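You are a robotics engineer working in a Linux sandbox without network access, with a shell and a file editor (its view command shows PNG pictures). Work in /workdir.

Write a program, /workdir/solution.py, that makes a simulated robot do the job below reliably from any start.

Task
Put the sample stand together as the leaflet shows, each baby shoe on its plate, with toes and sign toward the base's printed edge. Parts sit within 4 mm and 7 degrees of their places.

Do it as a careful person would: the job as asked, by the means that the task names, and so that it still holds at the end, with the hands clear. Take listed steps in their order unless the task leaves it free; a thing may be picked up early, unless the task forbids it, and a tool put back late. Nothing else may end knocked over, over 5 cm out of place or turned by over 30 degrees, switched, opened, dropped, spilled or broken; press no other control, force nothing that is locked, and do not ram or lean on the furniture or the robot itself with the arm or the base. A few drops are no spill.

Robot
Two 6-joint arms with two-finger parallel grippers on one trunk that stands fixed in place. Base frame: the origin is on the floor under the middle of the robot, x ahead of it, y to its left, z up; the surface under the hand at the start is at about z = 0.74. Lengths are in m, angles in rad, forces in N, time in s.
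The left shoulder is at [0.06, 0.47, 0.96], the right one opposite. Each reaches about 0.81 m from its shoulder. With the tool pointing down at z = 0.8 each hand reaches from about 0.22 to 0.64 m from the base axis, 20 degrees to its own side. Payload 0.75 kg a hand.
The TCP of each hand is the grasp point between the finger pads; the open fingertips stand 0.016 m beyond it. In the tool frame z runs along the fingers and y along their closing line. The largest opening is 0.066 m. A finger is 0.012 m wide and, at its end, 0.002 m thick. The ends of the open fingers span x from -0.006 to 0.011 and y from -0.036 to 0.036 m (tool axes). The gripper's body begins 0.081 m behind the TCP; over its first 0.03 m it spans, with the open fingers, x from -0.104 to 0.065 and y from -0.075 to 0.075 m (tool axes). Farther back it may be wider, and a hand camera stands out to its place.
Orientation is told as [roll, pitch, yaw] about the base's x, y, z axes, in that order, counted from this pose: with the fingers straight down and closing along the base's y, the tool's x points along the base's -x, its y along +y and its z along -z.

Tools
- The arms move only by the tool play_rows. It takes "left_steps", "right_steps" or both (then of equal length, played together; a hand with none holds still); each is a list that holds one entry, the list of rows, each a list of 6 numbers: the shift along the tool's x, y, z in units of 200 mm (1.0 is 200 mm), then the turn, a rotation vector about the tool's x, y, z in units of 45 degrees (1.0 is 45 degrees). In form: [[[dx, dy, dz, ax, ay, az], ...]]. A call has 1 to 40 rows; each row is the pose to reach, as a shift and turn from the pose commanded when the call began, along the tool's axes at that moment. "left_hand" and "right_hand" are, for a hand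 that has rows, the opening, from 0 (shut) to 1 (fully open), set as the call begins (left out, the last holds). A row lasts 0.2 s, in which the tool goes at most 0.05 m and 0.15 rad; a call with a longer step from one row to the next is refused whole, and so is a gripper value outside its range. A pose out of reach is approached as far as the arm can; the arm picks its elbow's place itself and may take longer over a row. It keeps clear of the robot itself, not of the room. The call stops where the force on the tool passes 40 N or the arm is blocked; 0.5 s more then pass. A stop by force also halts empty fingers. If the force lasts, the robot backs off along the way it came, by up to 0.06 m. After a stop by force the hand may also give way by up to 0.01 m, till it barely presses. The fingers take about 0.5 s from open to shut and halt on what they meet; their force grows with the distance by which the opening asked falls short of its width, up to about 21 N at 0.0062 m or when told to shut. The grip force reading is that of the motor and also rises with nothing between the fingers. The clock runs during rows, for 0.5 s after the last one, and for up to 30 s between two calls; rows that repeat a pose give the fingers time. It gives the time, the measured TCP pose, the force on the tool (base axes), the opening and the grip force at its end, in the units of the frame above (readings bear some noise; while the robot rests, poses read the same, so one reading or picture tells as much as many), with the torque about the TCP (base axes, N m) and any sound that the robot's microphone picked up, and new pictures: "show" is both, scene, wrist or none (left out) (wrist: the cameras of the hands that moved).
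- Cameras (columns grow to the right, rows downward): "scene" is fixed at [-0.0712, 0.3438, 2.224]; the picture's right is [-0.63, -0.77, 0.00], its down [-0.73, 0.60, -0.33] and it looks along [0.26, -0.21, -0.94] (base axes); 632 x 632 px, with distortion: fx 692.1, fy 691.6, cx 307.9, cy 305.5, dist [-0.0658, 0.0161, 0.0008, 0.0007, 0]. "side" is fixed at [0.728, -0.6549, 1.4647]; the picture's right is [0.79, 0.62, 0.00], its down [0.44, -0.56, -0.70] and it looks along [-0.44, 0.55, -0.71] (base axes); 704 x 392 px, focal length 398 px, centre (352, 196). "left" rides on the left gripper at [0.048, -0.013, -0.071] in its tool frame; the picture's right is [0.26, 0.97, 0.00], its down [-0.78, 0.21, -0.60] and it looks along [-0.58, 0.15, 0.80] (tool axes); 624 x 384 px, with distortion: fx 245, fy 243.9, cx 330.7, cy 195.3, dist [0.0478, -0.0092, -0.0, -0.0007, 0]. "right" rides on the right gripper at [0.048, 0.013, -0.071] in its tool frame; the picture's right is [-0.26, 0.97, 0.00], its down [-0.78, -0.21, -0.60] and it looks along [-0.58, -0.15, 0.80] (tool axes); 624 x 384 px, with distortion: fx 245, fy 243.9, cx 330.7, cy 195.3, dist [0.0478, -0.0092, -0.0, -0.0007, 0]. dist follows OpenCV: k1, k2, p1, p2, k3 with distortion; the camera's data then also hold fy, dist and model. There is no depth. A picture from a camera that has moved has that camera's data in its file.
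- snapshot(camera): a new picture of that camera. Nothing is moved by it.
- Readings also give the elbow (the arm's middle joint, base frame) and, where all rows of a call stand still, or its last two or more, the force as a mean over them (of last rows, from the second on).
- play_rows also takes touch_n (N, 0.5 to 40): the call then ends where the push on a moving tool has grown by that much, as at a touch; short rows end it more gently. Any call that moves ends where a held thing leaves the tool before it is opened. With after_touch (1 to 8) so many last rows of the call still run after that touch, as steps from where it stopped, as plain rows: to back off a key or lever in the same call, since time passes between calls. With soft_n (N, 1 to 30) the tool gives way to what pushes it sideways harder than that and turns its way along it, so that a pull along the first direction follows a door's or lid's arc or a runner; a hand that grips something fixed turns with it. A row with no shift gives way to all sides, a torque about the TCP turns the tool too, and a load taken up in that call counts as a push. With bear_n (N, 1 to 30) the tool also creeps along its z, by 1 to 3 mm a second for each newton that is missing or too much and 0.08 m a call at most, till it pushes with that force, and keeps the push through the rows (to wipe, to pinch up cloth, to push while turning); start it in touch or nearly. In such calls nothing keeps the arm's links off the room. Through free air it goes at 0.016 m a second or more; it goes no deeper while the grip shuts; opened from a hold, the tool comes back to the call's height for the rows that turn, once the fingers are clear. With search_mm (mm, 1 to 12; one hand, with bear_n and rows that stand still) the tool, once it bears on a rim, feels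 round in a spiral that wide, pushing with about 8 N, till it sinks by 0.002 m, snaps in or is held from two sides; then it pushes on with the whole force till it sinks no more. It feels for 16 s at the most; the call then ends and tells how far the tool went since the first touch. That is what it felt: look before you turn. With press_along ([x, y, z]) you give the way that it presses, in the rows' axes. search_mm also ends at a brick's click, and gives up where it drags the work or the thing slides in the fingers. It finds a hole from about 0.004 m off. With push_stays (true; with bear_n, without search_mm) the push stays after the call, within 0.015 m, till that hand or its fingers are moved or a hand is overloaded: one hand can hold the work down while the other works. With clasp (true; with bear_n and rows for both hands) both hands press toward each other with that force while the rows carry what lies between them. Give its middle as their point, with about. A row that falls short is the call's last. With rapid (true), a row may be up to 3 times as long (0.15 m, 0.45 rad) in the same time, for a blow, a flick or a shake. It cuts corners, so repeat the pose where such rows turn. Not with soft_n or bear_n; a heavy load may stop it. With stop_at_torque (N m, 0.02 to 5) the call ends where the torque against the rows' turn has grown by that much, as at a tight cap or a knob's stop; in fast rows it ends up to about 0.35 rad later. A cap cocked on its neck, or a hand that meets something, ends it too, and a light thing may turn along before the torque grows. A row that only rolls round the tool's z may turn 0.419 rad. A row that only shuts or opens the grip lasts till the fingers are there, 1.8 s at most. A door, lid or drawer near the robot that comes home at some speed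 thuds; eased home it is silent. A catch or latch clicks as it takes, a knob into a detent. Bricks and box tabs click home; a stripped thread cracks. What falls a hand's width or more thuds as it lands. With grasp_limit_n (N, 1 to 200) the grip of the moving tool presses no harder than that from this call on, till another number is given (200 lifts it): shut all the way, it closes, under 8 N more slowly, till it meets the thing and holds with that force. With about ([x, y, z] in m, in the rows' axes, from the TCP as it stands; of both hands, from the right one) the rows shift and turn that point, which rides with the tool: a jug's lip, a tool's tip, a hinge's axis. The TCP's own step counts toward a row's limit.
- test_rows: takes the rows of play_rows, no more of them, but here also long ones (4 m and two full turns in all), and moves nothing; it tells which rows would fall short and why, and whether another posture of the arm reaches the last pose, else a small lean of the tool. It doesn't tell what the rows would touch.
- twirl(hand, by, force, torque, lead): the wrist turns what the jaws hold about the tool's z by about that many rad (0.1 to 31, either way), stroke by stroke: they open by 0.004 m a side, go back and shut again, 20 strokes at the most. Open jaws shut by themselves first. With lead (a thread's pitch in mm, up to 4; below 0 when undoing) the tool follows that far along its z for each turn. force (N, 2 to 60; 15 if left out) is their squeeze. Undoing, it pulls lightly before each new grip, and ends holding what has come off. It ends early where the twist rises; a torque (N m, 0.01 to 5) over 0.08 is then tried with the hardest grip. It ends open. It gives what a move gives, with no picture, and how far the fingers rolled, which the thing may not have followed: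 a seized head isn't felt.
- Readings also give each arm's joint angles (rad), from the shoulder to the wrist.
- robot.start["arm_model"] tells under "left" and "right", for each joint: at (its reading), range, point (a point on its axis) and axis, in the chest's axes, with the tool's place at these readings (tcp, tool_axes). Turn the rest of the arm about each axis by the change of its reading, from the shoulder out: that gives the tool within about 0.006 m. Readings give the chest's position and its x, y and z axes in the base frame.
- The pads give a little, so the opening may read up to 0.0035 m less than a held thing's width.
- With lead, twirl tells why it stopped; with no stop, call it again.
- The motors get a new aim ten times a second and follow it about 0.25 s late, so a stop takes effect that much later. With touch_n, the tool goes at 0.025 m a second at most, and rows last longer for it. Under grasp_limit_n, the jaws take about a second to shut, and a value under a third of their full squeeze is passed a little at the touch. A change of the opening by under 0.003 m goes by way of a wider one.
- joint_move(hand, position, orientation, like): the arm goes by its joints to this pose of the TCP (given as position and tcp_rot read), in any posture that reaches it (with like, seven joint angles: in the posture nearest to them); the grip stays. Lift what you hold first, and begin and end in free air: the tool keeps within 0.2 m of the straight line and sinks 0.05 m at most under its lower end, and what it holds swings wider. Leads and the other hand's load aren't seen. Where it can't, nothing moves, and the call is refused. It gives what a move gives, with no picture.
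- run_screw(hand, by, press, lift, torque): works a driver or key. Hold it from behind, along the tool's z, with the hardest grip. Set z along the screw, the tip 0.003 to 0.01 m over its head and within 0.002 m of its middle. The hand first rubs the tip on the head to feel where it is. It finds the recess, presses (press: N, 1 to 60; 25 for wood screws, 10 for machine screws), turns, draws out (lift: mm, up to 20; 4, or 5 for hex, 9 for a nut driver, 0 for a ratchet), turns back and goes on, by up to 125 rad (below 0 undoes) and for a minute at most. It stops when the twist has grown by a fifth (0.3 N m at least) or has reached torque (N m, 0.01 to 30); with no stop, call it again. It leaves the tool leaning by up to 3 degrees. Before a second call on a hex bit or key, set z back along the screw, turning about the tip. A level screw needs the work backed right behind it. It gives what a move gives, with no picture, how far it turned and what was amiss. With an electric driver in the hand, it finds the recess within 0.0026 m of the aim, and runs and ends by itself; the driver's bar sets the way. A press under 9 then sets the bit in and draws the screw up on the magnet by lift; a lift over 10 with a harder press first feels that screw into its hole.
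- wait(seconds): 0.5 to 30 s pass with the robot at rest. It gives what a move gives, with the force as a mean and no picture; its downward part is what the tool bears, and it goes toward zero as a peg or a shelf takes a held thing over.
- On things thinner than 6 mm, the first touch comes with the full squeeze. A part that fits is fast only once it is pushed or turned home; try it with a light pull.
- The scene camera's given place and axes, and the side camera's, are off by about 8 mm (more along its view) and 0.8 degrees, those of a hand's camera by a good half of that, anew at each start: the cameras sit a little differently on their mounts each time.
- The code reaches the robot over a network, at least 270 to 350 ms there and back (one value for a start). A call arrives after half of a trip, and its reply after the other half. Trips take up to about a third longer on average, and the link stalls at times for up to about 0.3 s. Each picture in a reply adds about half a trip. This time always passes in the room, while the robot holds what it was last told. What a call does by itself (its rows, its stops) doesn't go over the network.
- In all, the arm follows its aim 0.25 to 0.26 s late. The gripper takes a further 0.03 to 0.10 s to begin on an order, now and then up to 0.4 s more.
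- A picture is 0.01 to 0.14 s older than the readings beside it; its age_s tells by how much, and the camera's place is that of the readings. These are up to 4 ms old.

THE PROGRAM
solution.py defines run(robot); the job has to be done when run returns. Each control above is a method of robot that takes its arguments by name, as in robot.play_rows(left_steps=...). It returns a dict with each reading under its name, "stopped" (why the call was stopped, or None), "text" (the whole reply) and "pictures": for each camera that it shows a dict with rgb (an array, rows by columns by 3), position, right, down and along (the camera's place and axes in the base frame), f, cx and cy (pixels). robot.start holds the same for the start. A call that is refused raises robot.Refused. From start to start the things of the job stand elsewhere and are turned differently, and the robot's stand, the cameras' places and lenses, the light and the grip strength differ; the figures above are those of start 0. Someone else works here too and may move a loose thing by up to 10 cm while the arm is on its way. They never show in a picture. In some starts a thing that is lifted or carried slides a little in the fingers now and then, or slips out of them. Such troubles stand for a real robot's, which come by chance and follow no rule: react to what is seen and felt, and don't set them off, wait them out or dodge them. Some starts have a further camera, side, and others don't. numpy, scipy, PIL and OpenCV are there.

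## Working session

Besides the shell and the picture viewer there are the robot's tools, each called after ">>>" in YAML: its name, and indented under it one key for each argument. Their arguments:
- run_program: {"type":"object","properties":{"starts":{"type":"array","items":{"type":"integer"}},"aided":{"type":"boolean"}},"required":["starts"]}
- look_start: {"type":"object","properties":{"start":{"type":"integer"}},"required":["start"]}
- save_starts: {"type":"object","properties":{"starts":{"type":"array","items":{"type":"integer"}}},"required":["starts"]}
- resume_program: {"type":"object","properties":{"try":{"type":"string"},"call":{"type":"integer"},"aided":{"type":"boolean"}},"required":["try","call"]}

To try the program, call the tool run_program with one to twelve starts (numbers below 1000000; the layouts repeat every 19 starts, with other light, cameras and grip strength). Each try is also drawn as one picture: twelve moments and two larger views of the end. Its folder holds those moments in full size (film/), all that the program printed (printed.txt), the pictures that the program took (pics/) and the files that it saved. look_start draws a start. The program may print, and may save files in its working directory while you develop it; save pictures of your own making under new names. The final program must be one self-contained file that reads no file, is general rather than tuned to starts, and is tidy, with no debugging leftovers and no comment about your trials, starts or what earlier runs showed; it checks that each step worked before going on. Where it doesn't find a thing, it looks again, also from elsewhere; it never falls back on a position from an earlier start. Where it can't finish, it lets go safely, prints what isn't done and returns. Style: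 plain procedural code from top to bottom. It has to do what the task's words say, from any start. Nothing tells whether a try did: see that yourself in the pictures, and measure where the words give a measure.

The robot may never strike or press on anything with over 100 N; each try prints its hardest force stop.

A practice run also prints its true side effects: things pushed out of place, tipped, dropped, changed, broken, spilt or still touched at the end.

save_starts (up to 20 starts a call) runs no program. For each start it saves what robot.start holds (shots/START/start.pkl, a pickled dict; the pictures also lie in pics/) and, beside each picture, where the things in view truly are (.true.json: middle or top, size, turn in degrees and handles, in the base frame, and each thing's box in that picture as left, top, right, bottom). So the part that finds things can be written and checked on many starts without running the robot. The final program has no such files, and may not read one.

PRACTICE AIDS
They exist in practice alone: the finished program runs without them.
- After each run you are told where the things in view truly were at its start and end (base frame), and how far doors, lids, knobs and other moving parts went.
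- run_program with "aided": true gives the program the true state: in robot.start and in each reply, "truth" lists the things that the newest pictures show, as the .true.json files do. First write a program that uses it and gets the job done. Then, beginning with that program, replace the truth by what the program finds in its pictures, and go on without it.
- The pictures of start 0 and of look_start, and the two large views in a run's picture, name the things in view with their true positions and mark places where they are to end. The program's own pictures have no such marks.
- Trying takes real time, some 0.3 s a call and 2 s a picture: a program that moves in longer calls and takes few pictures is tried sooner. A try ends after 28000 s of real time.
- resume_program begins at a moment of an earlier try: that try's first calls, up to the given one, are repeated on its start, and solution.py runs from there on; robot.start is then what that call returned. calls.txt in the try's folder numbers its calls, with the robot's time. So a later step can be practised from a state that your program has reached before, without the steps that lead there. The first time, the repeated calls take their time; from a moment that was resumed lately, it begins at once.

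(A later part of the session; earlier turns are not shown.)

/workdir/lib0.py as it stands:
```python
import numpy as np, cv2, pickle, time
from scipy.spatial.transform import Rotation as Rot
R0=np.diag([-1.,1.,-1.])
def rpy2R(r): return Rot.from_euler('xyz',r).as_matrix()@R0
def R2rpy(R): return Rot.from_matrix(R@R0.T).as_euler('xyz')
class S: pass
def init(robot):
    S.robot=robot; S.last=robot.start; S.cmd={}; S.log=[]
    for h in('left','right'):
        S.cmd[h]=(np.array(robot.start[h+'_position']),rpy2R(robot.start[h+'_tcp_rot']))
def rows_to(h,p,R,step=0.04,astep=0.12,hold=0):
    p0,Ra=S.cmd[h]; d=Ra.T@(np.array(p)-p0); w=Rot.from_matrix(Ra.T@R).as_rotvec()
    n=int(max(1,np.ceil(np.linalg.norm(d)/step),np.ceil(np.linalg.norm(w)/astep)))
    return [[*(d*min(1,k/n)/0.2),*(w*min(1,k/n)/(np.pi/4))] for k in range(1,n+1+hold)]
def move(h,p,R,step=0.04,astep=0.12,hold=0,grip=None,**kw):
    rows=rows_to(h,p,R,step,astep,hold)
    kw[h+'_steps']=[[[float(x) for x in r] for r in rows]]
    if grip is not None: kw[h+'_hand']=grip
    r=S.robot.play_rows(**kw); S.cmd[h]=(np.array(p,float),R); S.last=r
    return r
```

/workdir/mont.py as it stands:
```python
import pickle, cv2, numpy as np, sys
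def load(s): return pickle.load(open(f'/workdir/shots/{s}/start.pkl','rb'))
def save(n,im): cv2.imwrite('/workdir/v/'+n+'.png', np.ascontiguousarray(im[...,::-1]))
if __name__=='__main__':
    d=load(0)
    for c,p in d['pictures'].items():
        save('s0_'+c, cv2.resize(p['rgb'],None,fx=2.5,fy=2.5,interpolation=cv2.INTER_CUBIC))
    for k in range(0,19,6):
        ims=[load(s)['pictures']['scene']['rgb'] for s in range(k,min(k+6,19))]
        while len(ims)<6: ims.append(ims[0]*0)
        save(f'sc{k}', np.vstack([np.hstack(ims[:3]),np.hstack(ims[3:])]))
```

```bash
cd /workdir; ls -R runs/003_start0 | head -50; cat runs/003_start0/calls.txt; head -c 3000 runs/003_start0/printed.txt; python3 -c "
from mont import *
o=pickle.load(open('runs/003_start0/out.pkl','rb'))
ims=[cv2.resize(r['pictures']['right']['rgb'][::-1,::-1],None,fx=1.6,fy=1.6,interpolation=cv2.INTER_CUBIC) for r in o]
save('a',np.vstack([np.hstack(ims[:2]),np.hstack(ims[2:])]))
print(o[0].keys())
"
```

```text
runs/003_start0:
calls.txt
film
film.png
out.pkl
pics
printed.txt
solution.py

runs/003_start0/film:
00_0s.png
01_0s.png
02_0s.png
03_7s.png
04_7s.png
05_7s.png
06_7s.png
07_7s.png
08_7s.png
09_7s.png
10_7s.png
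11_7s.png

runs/003_start0/pics:
000_left.json
000_left.png
000_right.json
000_right.png
000_scene.json
000_scene.png
000_side.json
000_side.png
001_right.json
001_right.png
002_right.json
002_right.png
003_right.json
003_right.png
004_right.json
004_right.png
1 1.4 s play_rows
2 3.1 s play_rows
3 4.7 s play_rows
4 6.6 s play_rows
[{'name': 'stand base', 'centre': [0.457, 0.142, 0.752], 'size': [0.3, 0.21, 0.024], 'yaw': -100.0, 'tilt': 0, 'foot_top_z': [0.74, 0.764]}, {'name': 'short post', 'centre': [0.396, 0.504, 0.767], 'size': [0.016, 0.016, 0.055], 'yaw': -14.0, 'tilt': 0, 'foot_top_z': [0.74, 0.795]}, {'name': 'shoe plate', 'centre': [0.298, 0.606, 0.752], 'size': [0.062, 0.14, 0.025], 'yaw': -144.0, 'tilt': 0, 'foot_top_z': [0.74, 0.765]}, {'name': 'yellow baby shoe', 'centre': [0.348, -0.195, 0.773], 'size': [0.058, 0.145, 0.067], 'yaw': -107.0, 'tilt': 0, 'foot_top_z': [0.74, 0.807]}, {'name': 'medium post', 'centre': [0.495, 0.392, 0.787], 'size': [0.016, 0.016, 0.085], 'yaw': -87.0, 'tilt': 0, 'foot_top_z': [0.745, 0.83]}, {'name': 'shoe plate', 'centre': [0.288, 0.455, 0.752], 'size': [0.062, 0.14, 0.025], 'yaw': 99.0, 'tilt': 0, 'foot_top_z': [0.74, 0.765]}, {'name': 'pink baby shoe', 'centre': [0.338, -0.377, 0.773], 'size': [0.058, 0.145, 0.067], 'yaw': 91.0, 'tilt': 0, 'foot_top_z': [0.74, 0.807]}, {'name': 'long post', 'centre': [0.489, 0.492, 0.802], 'size': [0.016, 0.016, 0.115], 'yaw': -87.0, 'tilt': 0, 'foot_top_z': [0.745, 0.86]}, {'name': 'shoe plate', 'centre': [0.319, 0.364, 0.752], 'size': [0.062, 0.14, 0.025], 'yaw': -88.0, 'tilt': 0, 'foot_top_z': [0.74, 0.765]}, {'name': 'light blue baby shoe', 'centre': [0.301, -0.084, 0.773], 'size': [0.058, 0.145, 0.067], 'yaw': -78.0, 'tilt': 0, 'foot_top_z': [0.74, 0.807]}, {'name': 'sign post', 'centre':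 [0.467, 0.349, 0.831], 'size': [0.04, 0.016, 0.182], 'yaw': -179.0, 'tilt': 0, 'foot_top_z': [0.74, 0.922]}, {'name': 'purple sign', 'centre': [0.491, -0.133, 0.781], 'size': [0.15, 0.005, 0.07], 'yaw': -107.0, 'tilt': 0, 'foot_top_z': [0.746, 0.816]}, {'name': 'shoe strap', 'centre': [0.355, -0.197, 0.79], 'handles': [[0.345, -0.221, 0.775]], 'moves': 'turns', 'axis': [-0.96, 0.29, 0.0], 'pivot': [0.359, -0.173, 0.772], 'now': -0.0, 'shut_open': [0.0, 110.0]}, {'name': 'shoe strap', 'centre': [0.309, -0.083, 0.79], 'handles': [[0.311, -0.109, 0.775]], 'moves': 'turns', 'axis': [-0.98, -0.21, 0.0], 'pivot': [0.3, -0.06, 0.772], 'now': -0.0, 'shut_open': [0.0, 110.0]}, {'name': 'shoe strap', 'centre': [0.331, -0.377, 0.79], 'handles': [[0.333, -0.351, 0.775]], 'moves': 'turns', 'axis': [1.0, 0.02, 0.0], 'pivot': [0.335, -0.402, 0.772], 'now': -0.0, 'shut_open': [0.0, 110.0]}, {'name': 'sign block', 'centre': [0.491, -0.133, 0.749], 'size': [0.08, 0.05, 0.018], 'yaw': -107.0, 'tilt': 0, 'foot_top_z': [0.74, 0.758]}]
clock: 1.4
left_position: [0.2819, 0.0628, 1.0519]
left_tcp_rot: [0.014, 0.007, -0.003]
left_force: [-2.0, 3.0, -2.7]
left_ft_torque: [-0.13, -0.12, 0.0]
left_grip_width: 0.0659
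left_grasp_force: 0.0
left_joint angles: [1.072, 0.391, 0.0, 1.056, 0.0, 1.71, 1.066]
left_elbow: [0.1404, 0.3202, 1.2131]
right_position: [0.4466, -0.2025, 1.0494]
right_tcp_rot: [0.003, -0.29, 0.0]
right_force: [-6.6, -4.7, -1.5]
right_ft_torque: [-0.08, 0.26, -0.01]
right_grip_width: 0.0659
right_grasp_force: 0.1
rigdict_keys(['stopped', 'text', 'clock', 'left_position', 'left_tcp_rot', 'left_force', 'left_ft_torque', 'left_grip_width', 'left_grasp_force', 'left_joint angles', 'left_elbow', 'right_position', 'right_tcp_rot', 'right_force', 'right_ft_torque', 'right_grip_width', 'right_grasp_force', 'right_joint angles', 'right_elbow', "right joints allow a turn about the tool's z of", 'chest position', 'chest axes', 'truth', 'pictures'])
```

View /workdir/v/a.png

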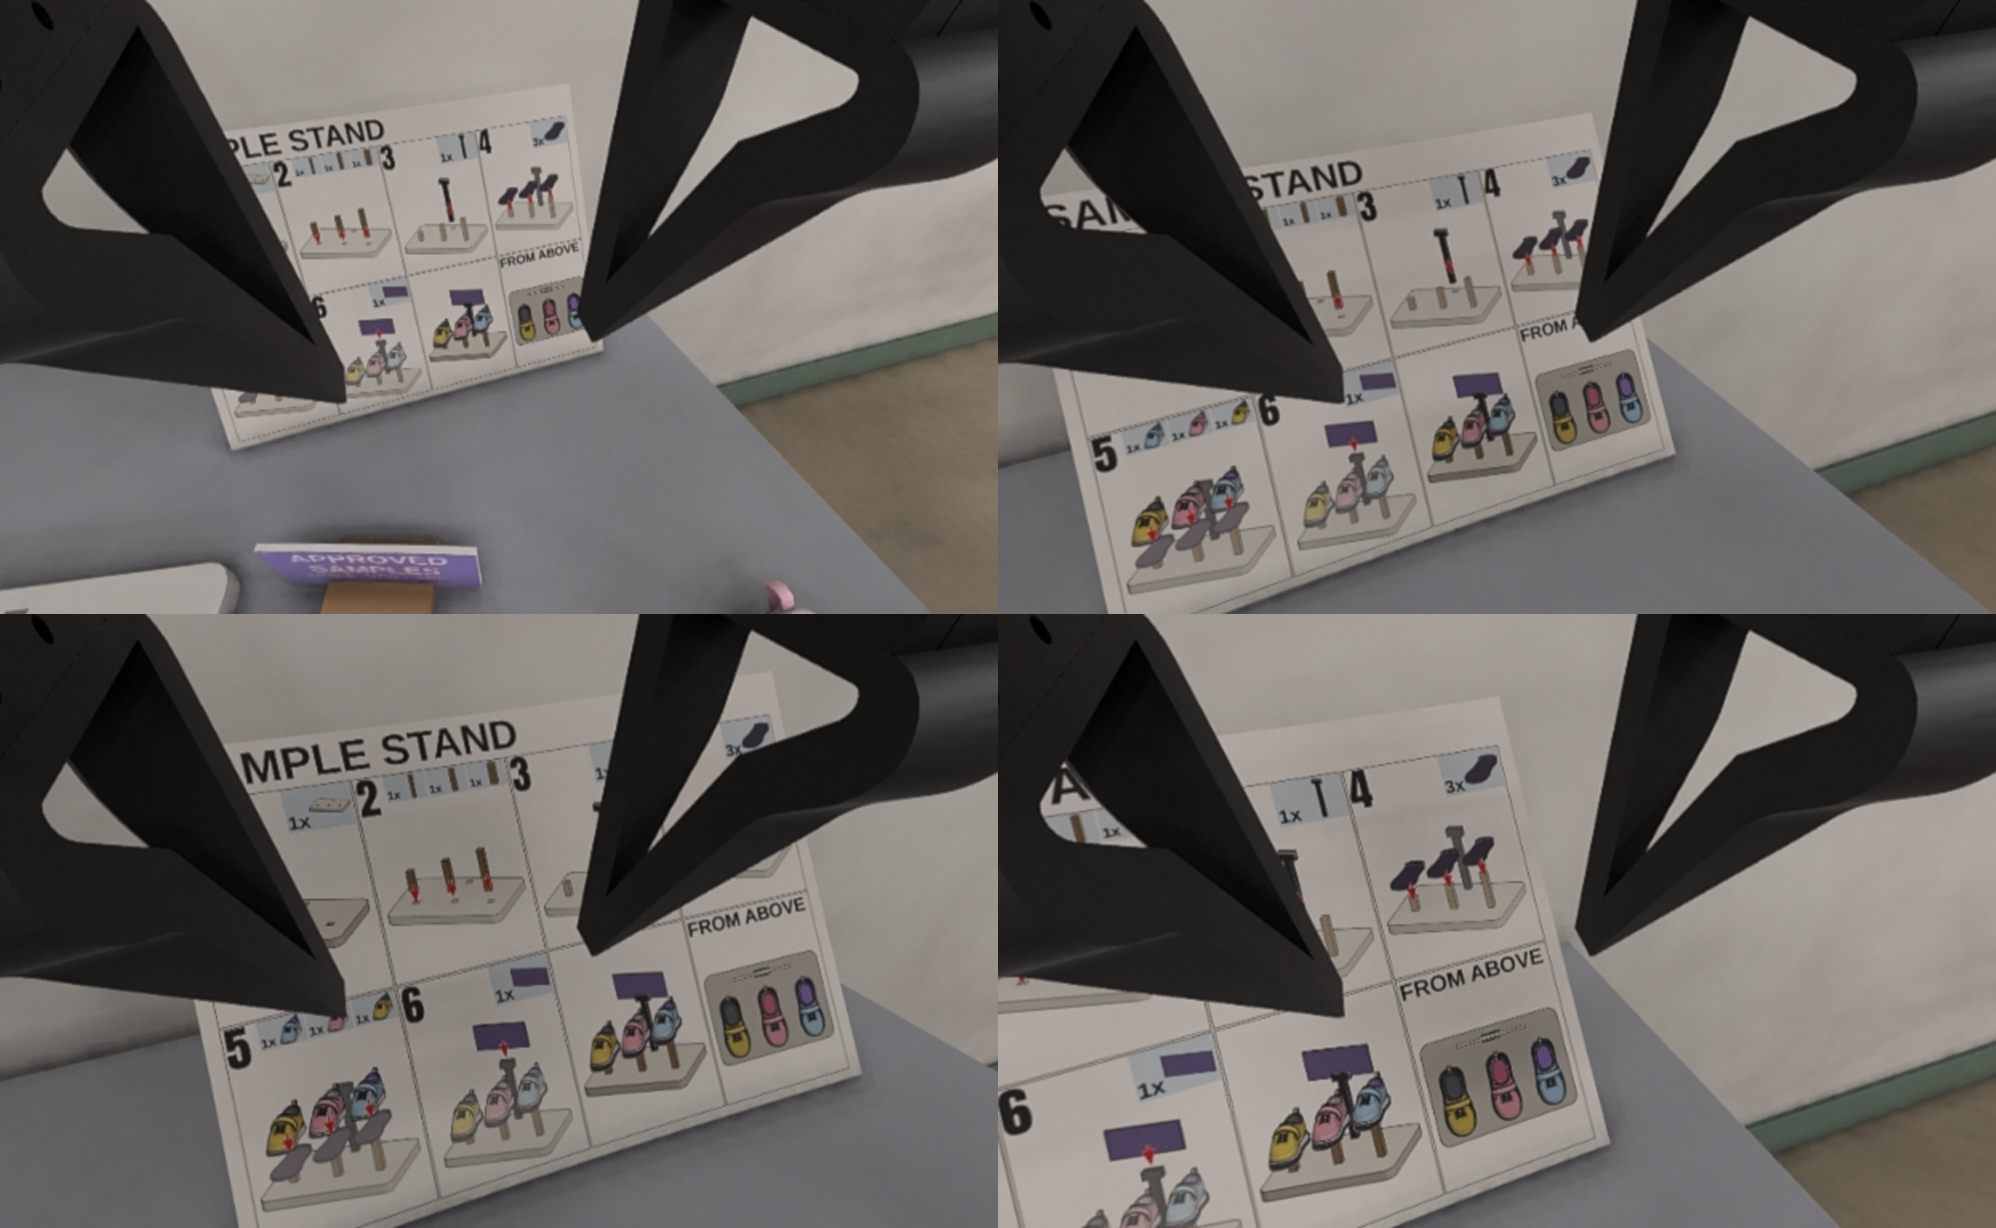

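```bash
cd /workdir; cat >> lib0.py <<'E'
CAMP={'left':np.array([0.048,-0.013,-0.071]),'right':np.array([0.048,0.013,-0.071])}
def nrm(v): v=np.array(v,float); return v/np.linalg.norm(v)
def look_pose(h,target,rpy,dist,off=(-0.3,0.0)):
    """tool pose so that target is seen along the tool-frame direction (off,1)"""
    R=rpy2R(rpy); d=nrm([off[0],off[1],1])
    return np.array(target)-R@(CAMP[h]+d*dist),R
E
cat > solution.py <<'E'
exec(open('/workdir/lib0.py').read())
def run(robot):
    init(robot)
    out=[]
    T=robot.start['truth']
    def get(n): return [np.array(t['centre']) for t in T if t['name']==n]
    pl=sorted(get('shoe plate'),key=lambda c:-c[1]); print(pl)
    def shot(h,t,rpy,d,**k):
        p,R=look_pose(h,t,rpy,d,**k)
        r=move(h,p,R,show='wrist'); print(r['stopped'],p,r[h+'_position'],r[h+'_tcp_rot'],r[h+'_joint angles']); out.append(r)
    move('left',[0.36,0.6,1.0],rpy2R([0,0,0]))
    c=pl[0]
    shot('left',c,[0,0.1,0],0.2)
    shot('left',c,[0,0.1,0.8],0.15)
    shot('left',c,[0,0.1,-0.8],0.15)
    shot('left',c,[0,-0.4,0],0.16)
    shot('left',c,[0,-0.7,0.3],0.16)
    shot('left',c,[0,-0.8,0.5],0.18,off=(-0.45,0))
    move('left',[0.36,0.6,0.95],rpy2R([0,-0.3,0]))
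    c=pl[1]
    shot('left',c,[0,0.1,0],0.2)
    shot('left',c,[0,-0.5,-0.6],0.17)
    move('left',[0.36,0.4,0.95],rpy2R([0,-0.3,0]))
    c=get('medium post')[0]
    shot('left',c+[0,0.05,0],[0,-0.3,0],0.22)
    shot('left',c+[0,0.0,0],[0,0.1,0],0.2)
    move('left',[0.45,0.3,1.0],rpy2R([0,0,0]))
    c=get('sign post')[0]
    shot('left',c+[0,0,0.09],[0,-0.3,0],0.13)
    shot('left',c+[0,0,0.09],[0,0.1,0],0.13)
    shot('left',c+[0,0,0.05],[0,-0.8,-0.3],0.2)
    move('left',[0.42,0.25,1.0],rpy2R([0,0,0]))
    c=get('stand base')[0]
    shot('left',c,[0,0,0],0.3)
    shot('left',c,[0,0,0],0.13)
    move('left',[0.35,0.45,1.0],rpy2R([0,0,0]))
    c=get('yellow baby shoe')[0]
    shot('right',c,[0,0.1,0],0.2)
    shot('right',c,[0,-0.3,1.0],0.18)
    shot('right',c,[0,-0.7,1.2],0.18)
    move('right',[0.35,-0.2,1.0],rpy2R([0,0,0]))
    c=get('purple sign')[0]
    shot('right',c,[0,-0.4,0],0.2)
    shot('right',c,[0,0.1,1.0],0.18)
    pickle.dump(out,open('out.pkl','wb'))
E
python3 - <<'E'
from mont import *
import json
ims=[]
for s in range(19):
    d=load(s); print(s, list(d['pictures']), d['pictures']['scene']['position'], d['pictures']['scene']['f'], d['pictures']['left']['f'],d['pictures']['left']['cx'],d['pictures']['left']['cy'],d['pictures']['left']['rgb'].shape, d['pictures']['left'].get('dist'), d['pictures'].get('side',{}).get('position'))
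E
```

```text
0 ['scene', 'right', 'left', 'side'] [-0.0712  0.3438  2.224 ] 692.1 245.0 330.7 195.3 (384, 624, 3) [ 0.0478 -0.0092 -0.     -0.0007  0.    ] [ 0.728  -0.6549  1.4647]
1 ['scene', 'right', 'left', 'side'] [0.0234 0.1924 1.8719] 431.8 245.0 330.7 195.3 (384, 624, 3) [ 0.0478 -0.0092 -0.     -0.0007  0.    ] [0.0033 0.9581 1.4656]
2 ['scene', 'right', 'left', 'side'] [-0.0549  0.3889  1.8584] 447.2 245.0 330.7 195.3 (384, 624, 3) [ 0.0478 -0.0092 -0.     -0.0007  0.    ] [-0.1909  1.4107  1.5712]
3 ['scene', 'right', 'left', 'side'] [0.1406 0.3526 1.8756] 489.2 245.0 330.7 195.3 (384, 624, 3) [ 0.0478 -0.0092 -0.     -0.0007  0.    ] [-0.575   1.3594  1.8049]
4 ['scene', 'right', 'left', 'side'] [-0.0492  0.2118  2.2567] 656.8 245.0 330.7 195.3 (384, 624, 3) [ 0.0478 -0.0092 -0.     -0.0007  0.    ] [ 0.0093 -1.0199  2.1782]
5 ['scene', 'right', 'left', 'side'] [0.0829 0.0266 1.8974] 565.9 245.0 330.7 195.3 (384, 624, 3) [ 0.0478 -0.0092 -0.     -0.0007  0.    ] [-1.0377  1.3085  2.2818]
6 ['scene', 'right', 'left', 'side'] [0.1128 0.2945 1.9016] 478.5 245.0 330.7 195.3 (384, 624, 3) [ 0.0478 -0.0092 -0.     -0.0007  0.    ] [-0.0413  0.866   2.0308]
7 ['scene', 'right', 'left', 'side'] [0.1773 0.1996 1.9211] 504.0 245.0 330.7 195.3 (384, 624, 3) [ 0.0478 -0.0092 -0.     -0.0007  0.    ] [-0.3664  1.1975  2.142 ]
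8 ['scene', 'right', 'left', 'side'] [0.25  0.478 1.874] 491.1 245.0 330.7 195.3 (384, 624, 3) [ 0.0478 -0.0092 -0.     -0.0007  0.    ] [0.0439 1.1332 1.8399]
9 ['scene', 'right', 'left', 'side'] [0.5125 0.1786 1.9867] 532.7 245.0 330.7 195.3 (384, 624, 3) [ 0.0478 -0.0092 -0.     -0.0007  0.    ] [0.1139 1.0091 1.5889]
10 ['scene', 'right', 'left', 'side'] [0.0822 0.4868 1.8808] 499.7 245.0 330.7 195.3 (384, 624, 3) [ 0.0478 -0.0092 -0.     -0.0007  0.    ] [0.5601 0.8599 1.6688]
11 ['scene', 'right', 'left', 'side'] [0.1861 0.4001 1.9042] 558.8 245.0 330.7 195.3 (384, 624, 3) [ 0.0478 -0.0092 -0.     -0.0007  0.    ] [0.3884 1.1237 1.4124]
12 ['scene', 'right', 'left', 'side'] [0.2306 0.1906 1.933 ] 489.4 245.0 330.7 195.3 (384, 624, 3) [ 0.0478 -0.0092 -0.     -0.0007  0.    ] [0.8117 0.9052 1.5736]
13 ['scene', 'right', 'left', 'side'] [0.0813 0.2632 2.2678] 683.8 245.0 330.7 195.3 (384, 624, 3) [ 0.0478 -0.0092 -0.     -0.0007  0.    ] [-0.1494 -0.3503  2.0596]
14 ['scene', 'right', 'left', 'side'] [0.0564 0.2111 1.8761] 431.5 245.0 330.7 195.3 (384, 624, 3) [ 0.0478 -0.0092 -0.     -0.0007  0.    ] [-0.8373 -1.318   2.1837]
15 ['scene', 'right', 'left', 'side'] [0.1436 0.4941 1.8781] 511.4 245.0 330.7 195.3 (384, 624, 3) [ 0.0478 -0.0092 -0.     -0.0007  0.    ] [-0.3753  1.1781  1.5807]
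16 ['scene', 'right', 'left', 'side'] [0.3907 0.2324 1.8991] 401.9 245.0 330.7 195.3 (384, 624, 3) [ 0.0478 -0.0092 -0.     -0.0007  0.    ] [-0.6729  1.1123  1.9296]
17 ['scene', 'right', 'left', 'side'] [0.0699 0.4145 1.885 ] 530.9 245.0 330.7 195.3 (384, 624, 3) [ 0.0478 -0.0092 -0.     -0.0007  0.    ] [-0.037   0.9405  1.4881]
18 ['scene', 'right', 'left', 'side'] [0.6225 0.2283 1.9676] 445.5 245.0 330.7 195.3 (384, 624, 3) [ 0.0478 -0.0092 -0.     -0.0007  0.    ] [-0.046   1.012   1.4922]
```

>>> run_program:
  starts: [14]
  aided: true

```text
start 14: the program ran to its end; ended at 59 s after 27 calls; force stops 2, the hardest at 55 N; side effects: none; picture: runs/004_start14/film.png
truly, at the start (base frame, m): stand base middle [0.459, 0.088, 0.752], turned -6.0 degrees; short post middle [0.645, 0.454, 0.767], turned -57.0 degrees; shoe plate middle [0.367, 0.568, 0.752], turned 30.0 degrees; yellow baby shoe middle [0.413, -0.227, 0.773], turned -92.0 degrees; medium post middle [0.533, 0.355, 0.787], turned -90.0 degrees; shoe plate middle [0.392, 0.416, 0.752], turned -85.0 degrees; pink baby shoe middle [0.469, -0.368, 0.773], turned -50.0 degrees; long post middle [0.533, 0.455, 0.802], turned -90.0 degrees; shoe plate middle [0.364, 0.277, 0.752], turned -74.0 degrees; light blue baby shoe middle [0.362, -0.111, 0.773], turned 84.0 degrees; sign post middle [0.596, 0.255, 0.831], turned -70.0 degrees; purple sign middle [0.582, -0.192, 0.781], turned -76.0 degrees; shoe strap middle [0.42, -0.228, 0.79], turned to -0.0 degrees (shut 0.0, open 110.0); shoe strap middle [0.475, -0.363, 0.79], turned to -0.0 degrees (shut 0.0, open 110.0); shoe strap middle [0.355, -0.11, 0.79], turned to -0.0 degrees (shut 0.0, open 110.0); sign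 block middle [0.582, -0.192, 0.749], turned -76.0 degrees
truly, at the end (base frame, m): stand base middle [0.459, 0.088, 0.752], turned -6.0 degrees; short post middle [0.645, 0.454, 0.767], turned -57.0 degrees; shoe plate middle [0.367, 0.568, 0.752], turned 30.0 degrees; yellow baby shoe middle [0.413, -0.227, 0.773], turned -92.0 degrees; medium post middle [0.533, 0.355, 0.787], turned -90.0 degrees; shoe plate middle [0.392, 0.416, 0.752], turned -85.0 degrees; pink baby shoe middle [0.469, -0.368, 0.773], turned -50.0 degrees; long post middle [0.533, 0.455, 0.802], turned -90.0 degrees; shoe plate middle [0.368, 0.276, 0.752], turned -56.0 degrees; light blue baby shoe middle [0.362, -0.111, 0.773], turned 84.0 degrees; sign post middle [0.596, 0.255, 0.831], turned -70.0 degrees; purple sign middle [0.582, -0.192, 0.781], turned -76.0 degrees; sign block middle [0.582, -0.192, 0.749], turned -76.0 degrees; leaflet middle [0.759, -0.24, 0.873], turned -97.0 degrees; shoe strap middle [0.42, -0.228, 0.79], turned to -0.0 degrees (shut 0.0, open 110.0); shoe strap middle [0.475, -0.363, 0.79], turned to -0.0 degrees (shut 0.0, open 110.0)
truly, parts that move: shoe strap turns from 0 (shut) to 110 (open) degrees: -0 at the start, -0 to -0 on the way, -0 at the end; shoe strap turns from 0 (shut) to 110 (open) degrees: -0 at the start, -0 to -0 on the way, -0 at the end; shoe strap turns from 0 (shut) to 110 (open) degrees: -0 at the start, -0 to -0 on the way, -0 at the end
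21781 0.81621407] [0.3165, 0.5689, 0.8199] [0.0, -0.712, 0.3] [-0.429, 0.009, 0.0, 2.852, 2.939, 0.433, -3.058]
None [0.28631378 0.53873434 0.79834048] [0.3163, 0.5681, 0.8192] [-0.003, -0.714, 0.304] [-0.428, 0.014, 0.0, 2.855, 2.944, 0.445, -3.058]
None [0.39461417 0.429      0.87290831] [0.3525, 0.5355, 0.8272] [0.003, -0.52, 0.208] [-0.223, -0.023, 0.0, 2.648, 1.892, 0.003, -1.906]
None [0.3623892  0.45200901 0.83218172] [0.3543, 0.5665, 0.7962] [0.155, -0.855, -0.501] [-0.757, 0.346, 0.0, 2.637, 1.958, 0.796, -3.084]
None [0.47717248 0.418      0.91598452] [0.4427, 0.5286, 0.8408] [0.316, -0.93, -0.557] [-0.374, 0.253, 0.0, 2.532, 2.396, 0.677, -3.079]
None [0.53561417 0.368      0.90790831] [0.481, 0.4661, 0.8582] [0.35, -0.63, -0.422] [0.072, 0.166, 0.0, 2.313, 1.325, -0.134, -1.607]
None [0.59035386 0.268      0.97527289] [0.4402, 0.3524, 0.9102] [0.557, -0.967, -0.717] [0.473, 0.028, 0.0, 2.539, 0.693, -0.567, -0.757]
None [0.61193442 0.268      0.97318735] [0.4582, 0.3453, 0.9219] [0.382, -0.62, -0.471] [0.487, 0.028, 0.0, 2.208, 2.178, -0.483, -2.222]
None [0.51091356 0.29492809 0.95820556] [0.4098, 0.404, 0.8547] [1.346, -1.06, -1.8] [-0.093, 0.607, 0.0, 2.704, -0.515, -1.607, -0.585]
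stopped in row 4 (left hand): the force on the tool passed its limit at 53 N (the readings are from after the stop); the commanded pose is now the measured one [0.42079563 0.101      0.96834789] [0.3064, 0.3144, 0.7724] [0.422, -0.719, -0.505] [1.03, 0.424, 0.0, 2.651, 1.183, -0.787, -0.522]
stopped in row 2 (left hand): the force on the tool passed its limit at 55 N (the readings are from after the stop); the commanded pose is now the measured one [0.46964477 0.101      0.80551742] [0.308, 0.3124, 0.7718] [0.424, -0.721, -0.527] [1.021, 0.429, 0.0, 2.653, 1.145, -0.789, -0.515]
None [ 0.41561417 -0.24        0.89390831] [0.4188, -0.2417, 0.8972] [0.0, 0.091, 0.005] [0.545, 0.379, 0.0, 1.607, 0.049, 1.236, 0.52]
None [ 0.40582566 -0.26223398  0.86877935] [0.4061, -0.2624, 0.8651] [0.0, -0.284, 1.005] [0.469, 0.201, 0.0, 2.035, 0.23, 0.672, -0.702]
None [ 0.40041222 -0.29525383  0.8481635 ] [0.4035, -0.2938, 0.8524] [-0.023, -0.698, 1.22] [0.192, 0.195, 0.0, 2.286, 1.225, 0.609, -2.053]
None [ 0.52632762 -0.205       0.88836033] [0.5243, -0.2069, 0.8905] [-0.005, -0.389, 0.004] [0.597, 0.496, 0.0, 1.487, -0.29, 0.857, 0.752]
None [ 0.59640784 -0.19362172  0.88227375] [0.5858, -0.1936, 0.8892] [-0.045, 0.003, 0.826] [0.499, 1.133, 0.0, 0.253, -0.044, 1.745, -0.337]
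```

```bash
cd /workdir; head -c 2500 runs/004_start14/printed.txt; cat >> mont.py <<'E'
def sheet(name,ims,cols=3,sc=1.0,flip=True,gamma=1.0,labels=None):
    o=[]
    for i,im in enumerate(ims):
        im=im[::-1,::-1] if flip else im
        im=cv2.resize(im,None,fx=sc,fy=sc,interpolation=cv2.INTER_CUBIC)
        if gamma!=1: im=(255*(im/255.)**gamma).astype(np.uint8)
        im=np.ascontiguousarray(im)
        cv2.putText(im,str(i if labels is None else labels[i]),(5,20),0,0.7,(255,0,0),2)
        o.append(im)
    H=max(i.shape[0] for i in o); W=max(i.shape[1] for i in o)
    o=[np.pad(i,((0,H-i.shape[0]),(0,W-i.shape[1]),(0,0))) for i in o]
    while len(o)%cols: o.append(o[0]*0)
    save(name,np.vstack([np.hstack(o[k:k+cols]) for k in range(0,len(o),cols)]))
E
python3 -c "
from mont import *
o=pickle.load(open('runs/004_start14/out.pkl','rb'))
ims=[list(r['pictures'].values())[0]['rgb'] for r in o]
sheet('a',ims[:6],2,1.55,gamma=0.7)
sheet('b',ims[6:15],3,1,gamma=0.7)
sheet('c',ims[15:],2,1.55,gamma=0.7)
"
```

```text
[array([0.367, 0.568, 0.752]), array([0.392, 0.416, 0.752]), array([0.364, 0.277, 0.752])]
None [0.36961417 0.581      0.87290831] [0.3718, 0.5842, 0.8782] [0.003, 0.091, 0.006] [-0.332, 0.145, 0.0, 2.033, -0.038, 1.049, -0.307]
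None [0.36612447 0.58575774 0.82382191] [0.3694, 0.5868, 0.8283] [0.002, 0.089, 0.789] [-0.382, 0.248, 0.0, 2.093, 0.044, 0.885, 0.377]
None [0.38477573 0.56835664 0.82382191] [0.3855, 0.5707, 0.8227] [0.0, 0.099, -0.793] [-0.25, 0.271, 0.0, 2.082, -0.117, 0.843, -0.962]
None [0.33683402 0.581      0.82854761] [0.338, 0.5811, 0.8279] [0.0, -0.393, -0.014] [-0.506, 0.003, 0.0, 2.536, 0.649, 0.319, -1.114]
None [0.3140157  0.56521781 0.81621407] [0.3165, 0.5689, 0.8199] [0.0, -0.712, 0.3] [-0.429, 0.009, 0.0, 2.852, 2.939, 0.433, -3.058]
None [0.28631378 0.53873434 0.79834048] [0.3163, 0.5681, 0.8192] [-0.003, -0.714, 0.304] [-0.428, 0.014, 0.0, 2.855, 2.944, 0.445, -3.058]
None [0.39461417 0.429      0.87290831] [0.3525, 0.5355, 0.8272] [0.003, -0.52, 0.208] [-0.223, -0.023, 0.0, 2.648, 1.892, 0.003, -1.906]
None [0.3623892  0.45200901 0.83218172] [0.3543, 0.5665, 0.7962] [0.155, -0.855, -0.501] [-0.757, 0.346, 0.0, 2.637, 1.958, 0.796, -3.084]
None [0.47717248 0.418      0.91598452] [0.4427, 0.5286, 0.8408] [0.316, -0.93, -0.557] [-0.374, 0.253, 0.0, 2.532, 2.396, 0.677, -3.079]
None [0.53561417 0.368      0.90790831] [0.481, 0.4661, 0.8582] [0.35, -0.63, -0.422] [0.072, 0.166, 0.0, 2.313, 1.325, -0.134, -1.607]
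None [0.59035386 0.268      0.97527289] [0.4402, 0.3524, 0.9102] [0.557, -0.967, -0.717] [0.473, 0.028, 0.0, 2.539, 0.693, -0.567, -0.757]
None [0.61193442 0.268      0.97318735] [0.4582, 0.3453, 0.9219] [0.382, -0.62, -0.471] [0.487, 0.028, 0.0, 2.208, 2.178, -0.483, -2.222]
None [0.51091356 0.29492809 0.95820556] [0.4098, 0.404, 0.8547] [1.346, -1.06, -1.8] [-0.093, 0.607, 0.0, 2.704, -0.515, -1.607, -0.585]
stopped in row 4 (left hand): the force on the tool passed its limit at 53 N (the readings are from after the stop); the commanded pose is now the measured one [0.42079563 0.101      0.96834789] [0.3064, 0.3144, 0.7724] [0.422, -0.719, -0.505] [1.03, 0.424, 0.0, 2.651, 1.183, -0.787, -0.522]
stopped in row 2 (left hand): the force on the tool passed its limit at 55 N (the readings are from after the stop); the commanded pose is now the measured one [0.46964477 0.101      0.80551742] [0.308, 0.3124, 0.7718] [0.424, -0.721, -0.527] [1.021, 0.429, 0.0, 2.653, 1.145, -0.789, -0.515]
None [ 0.41561417 -0.24        0.893908
```

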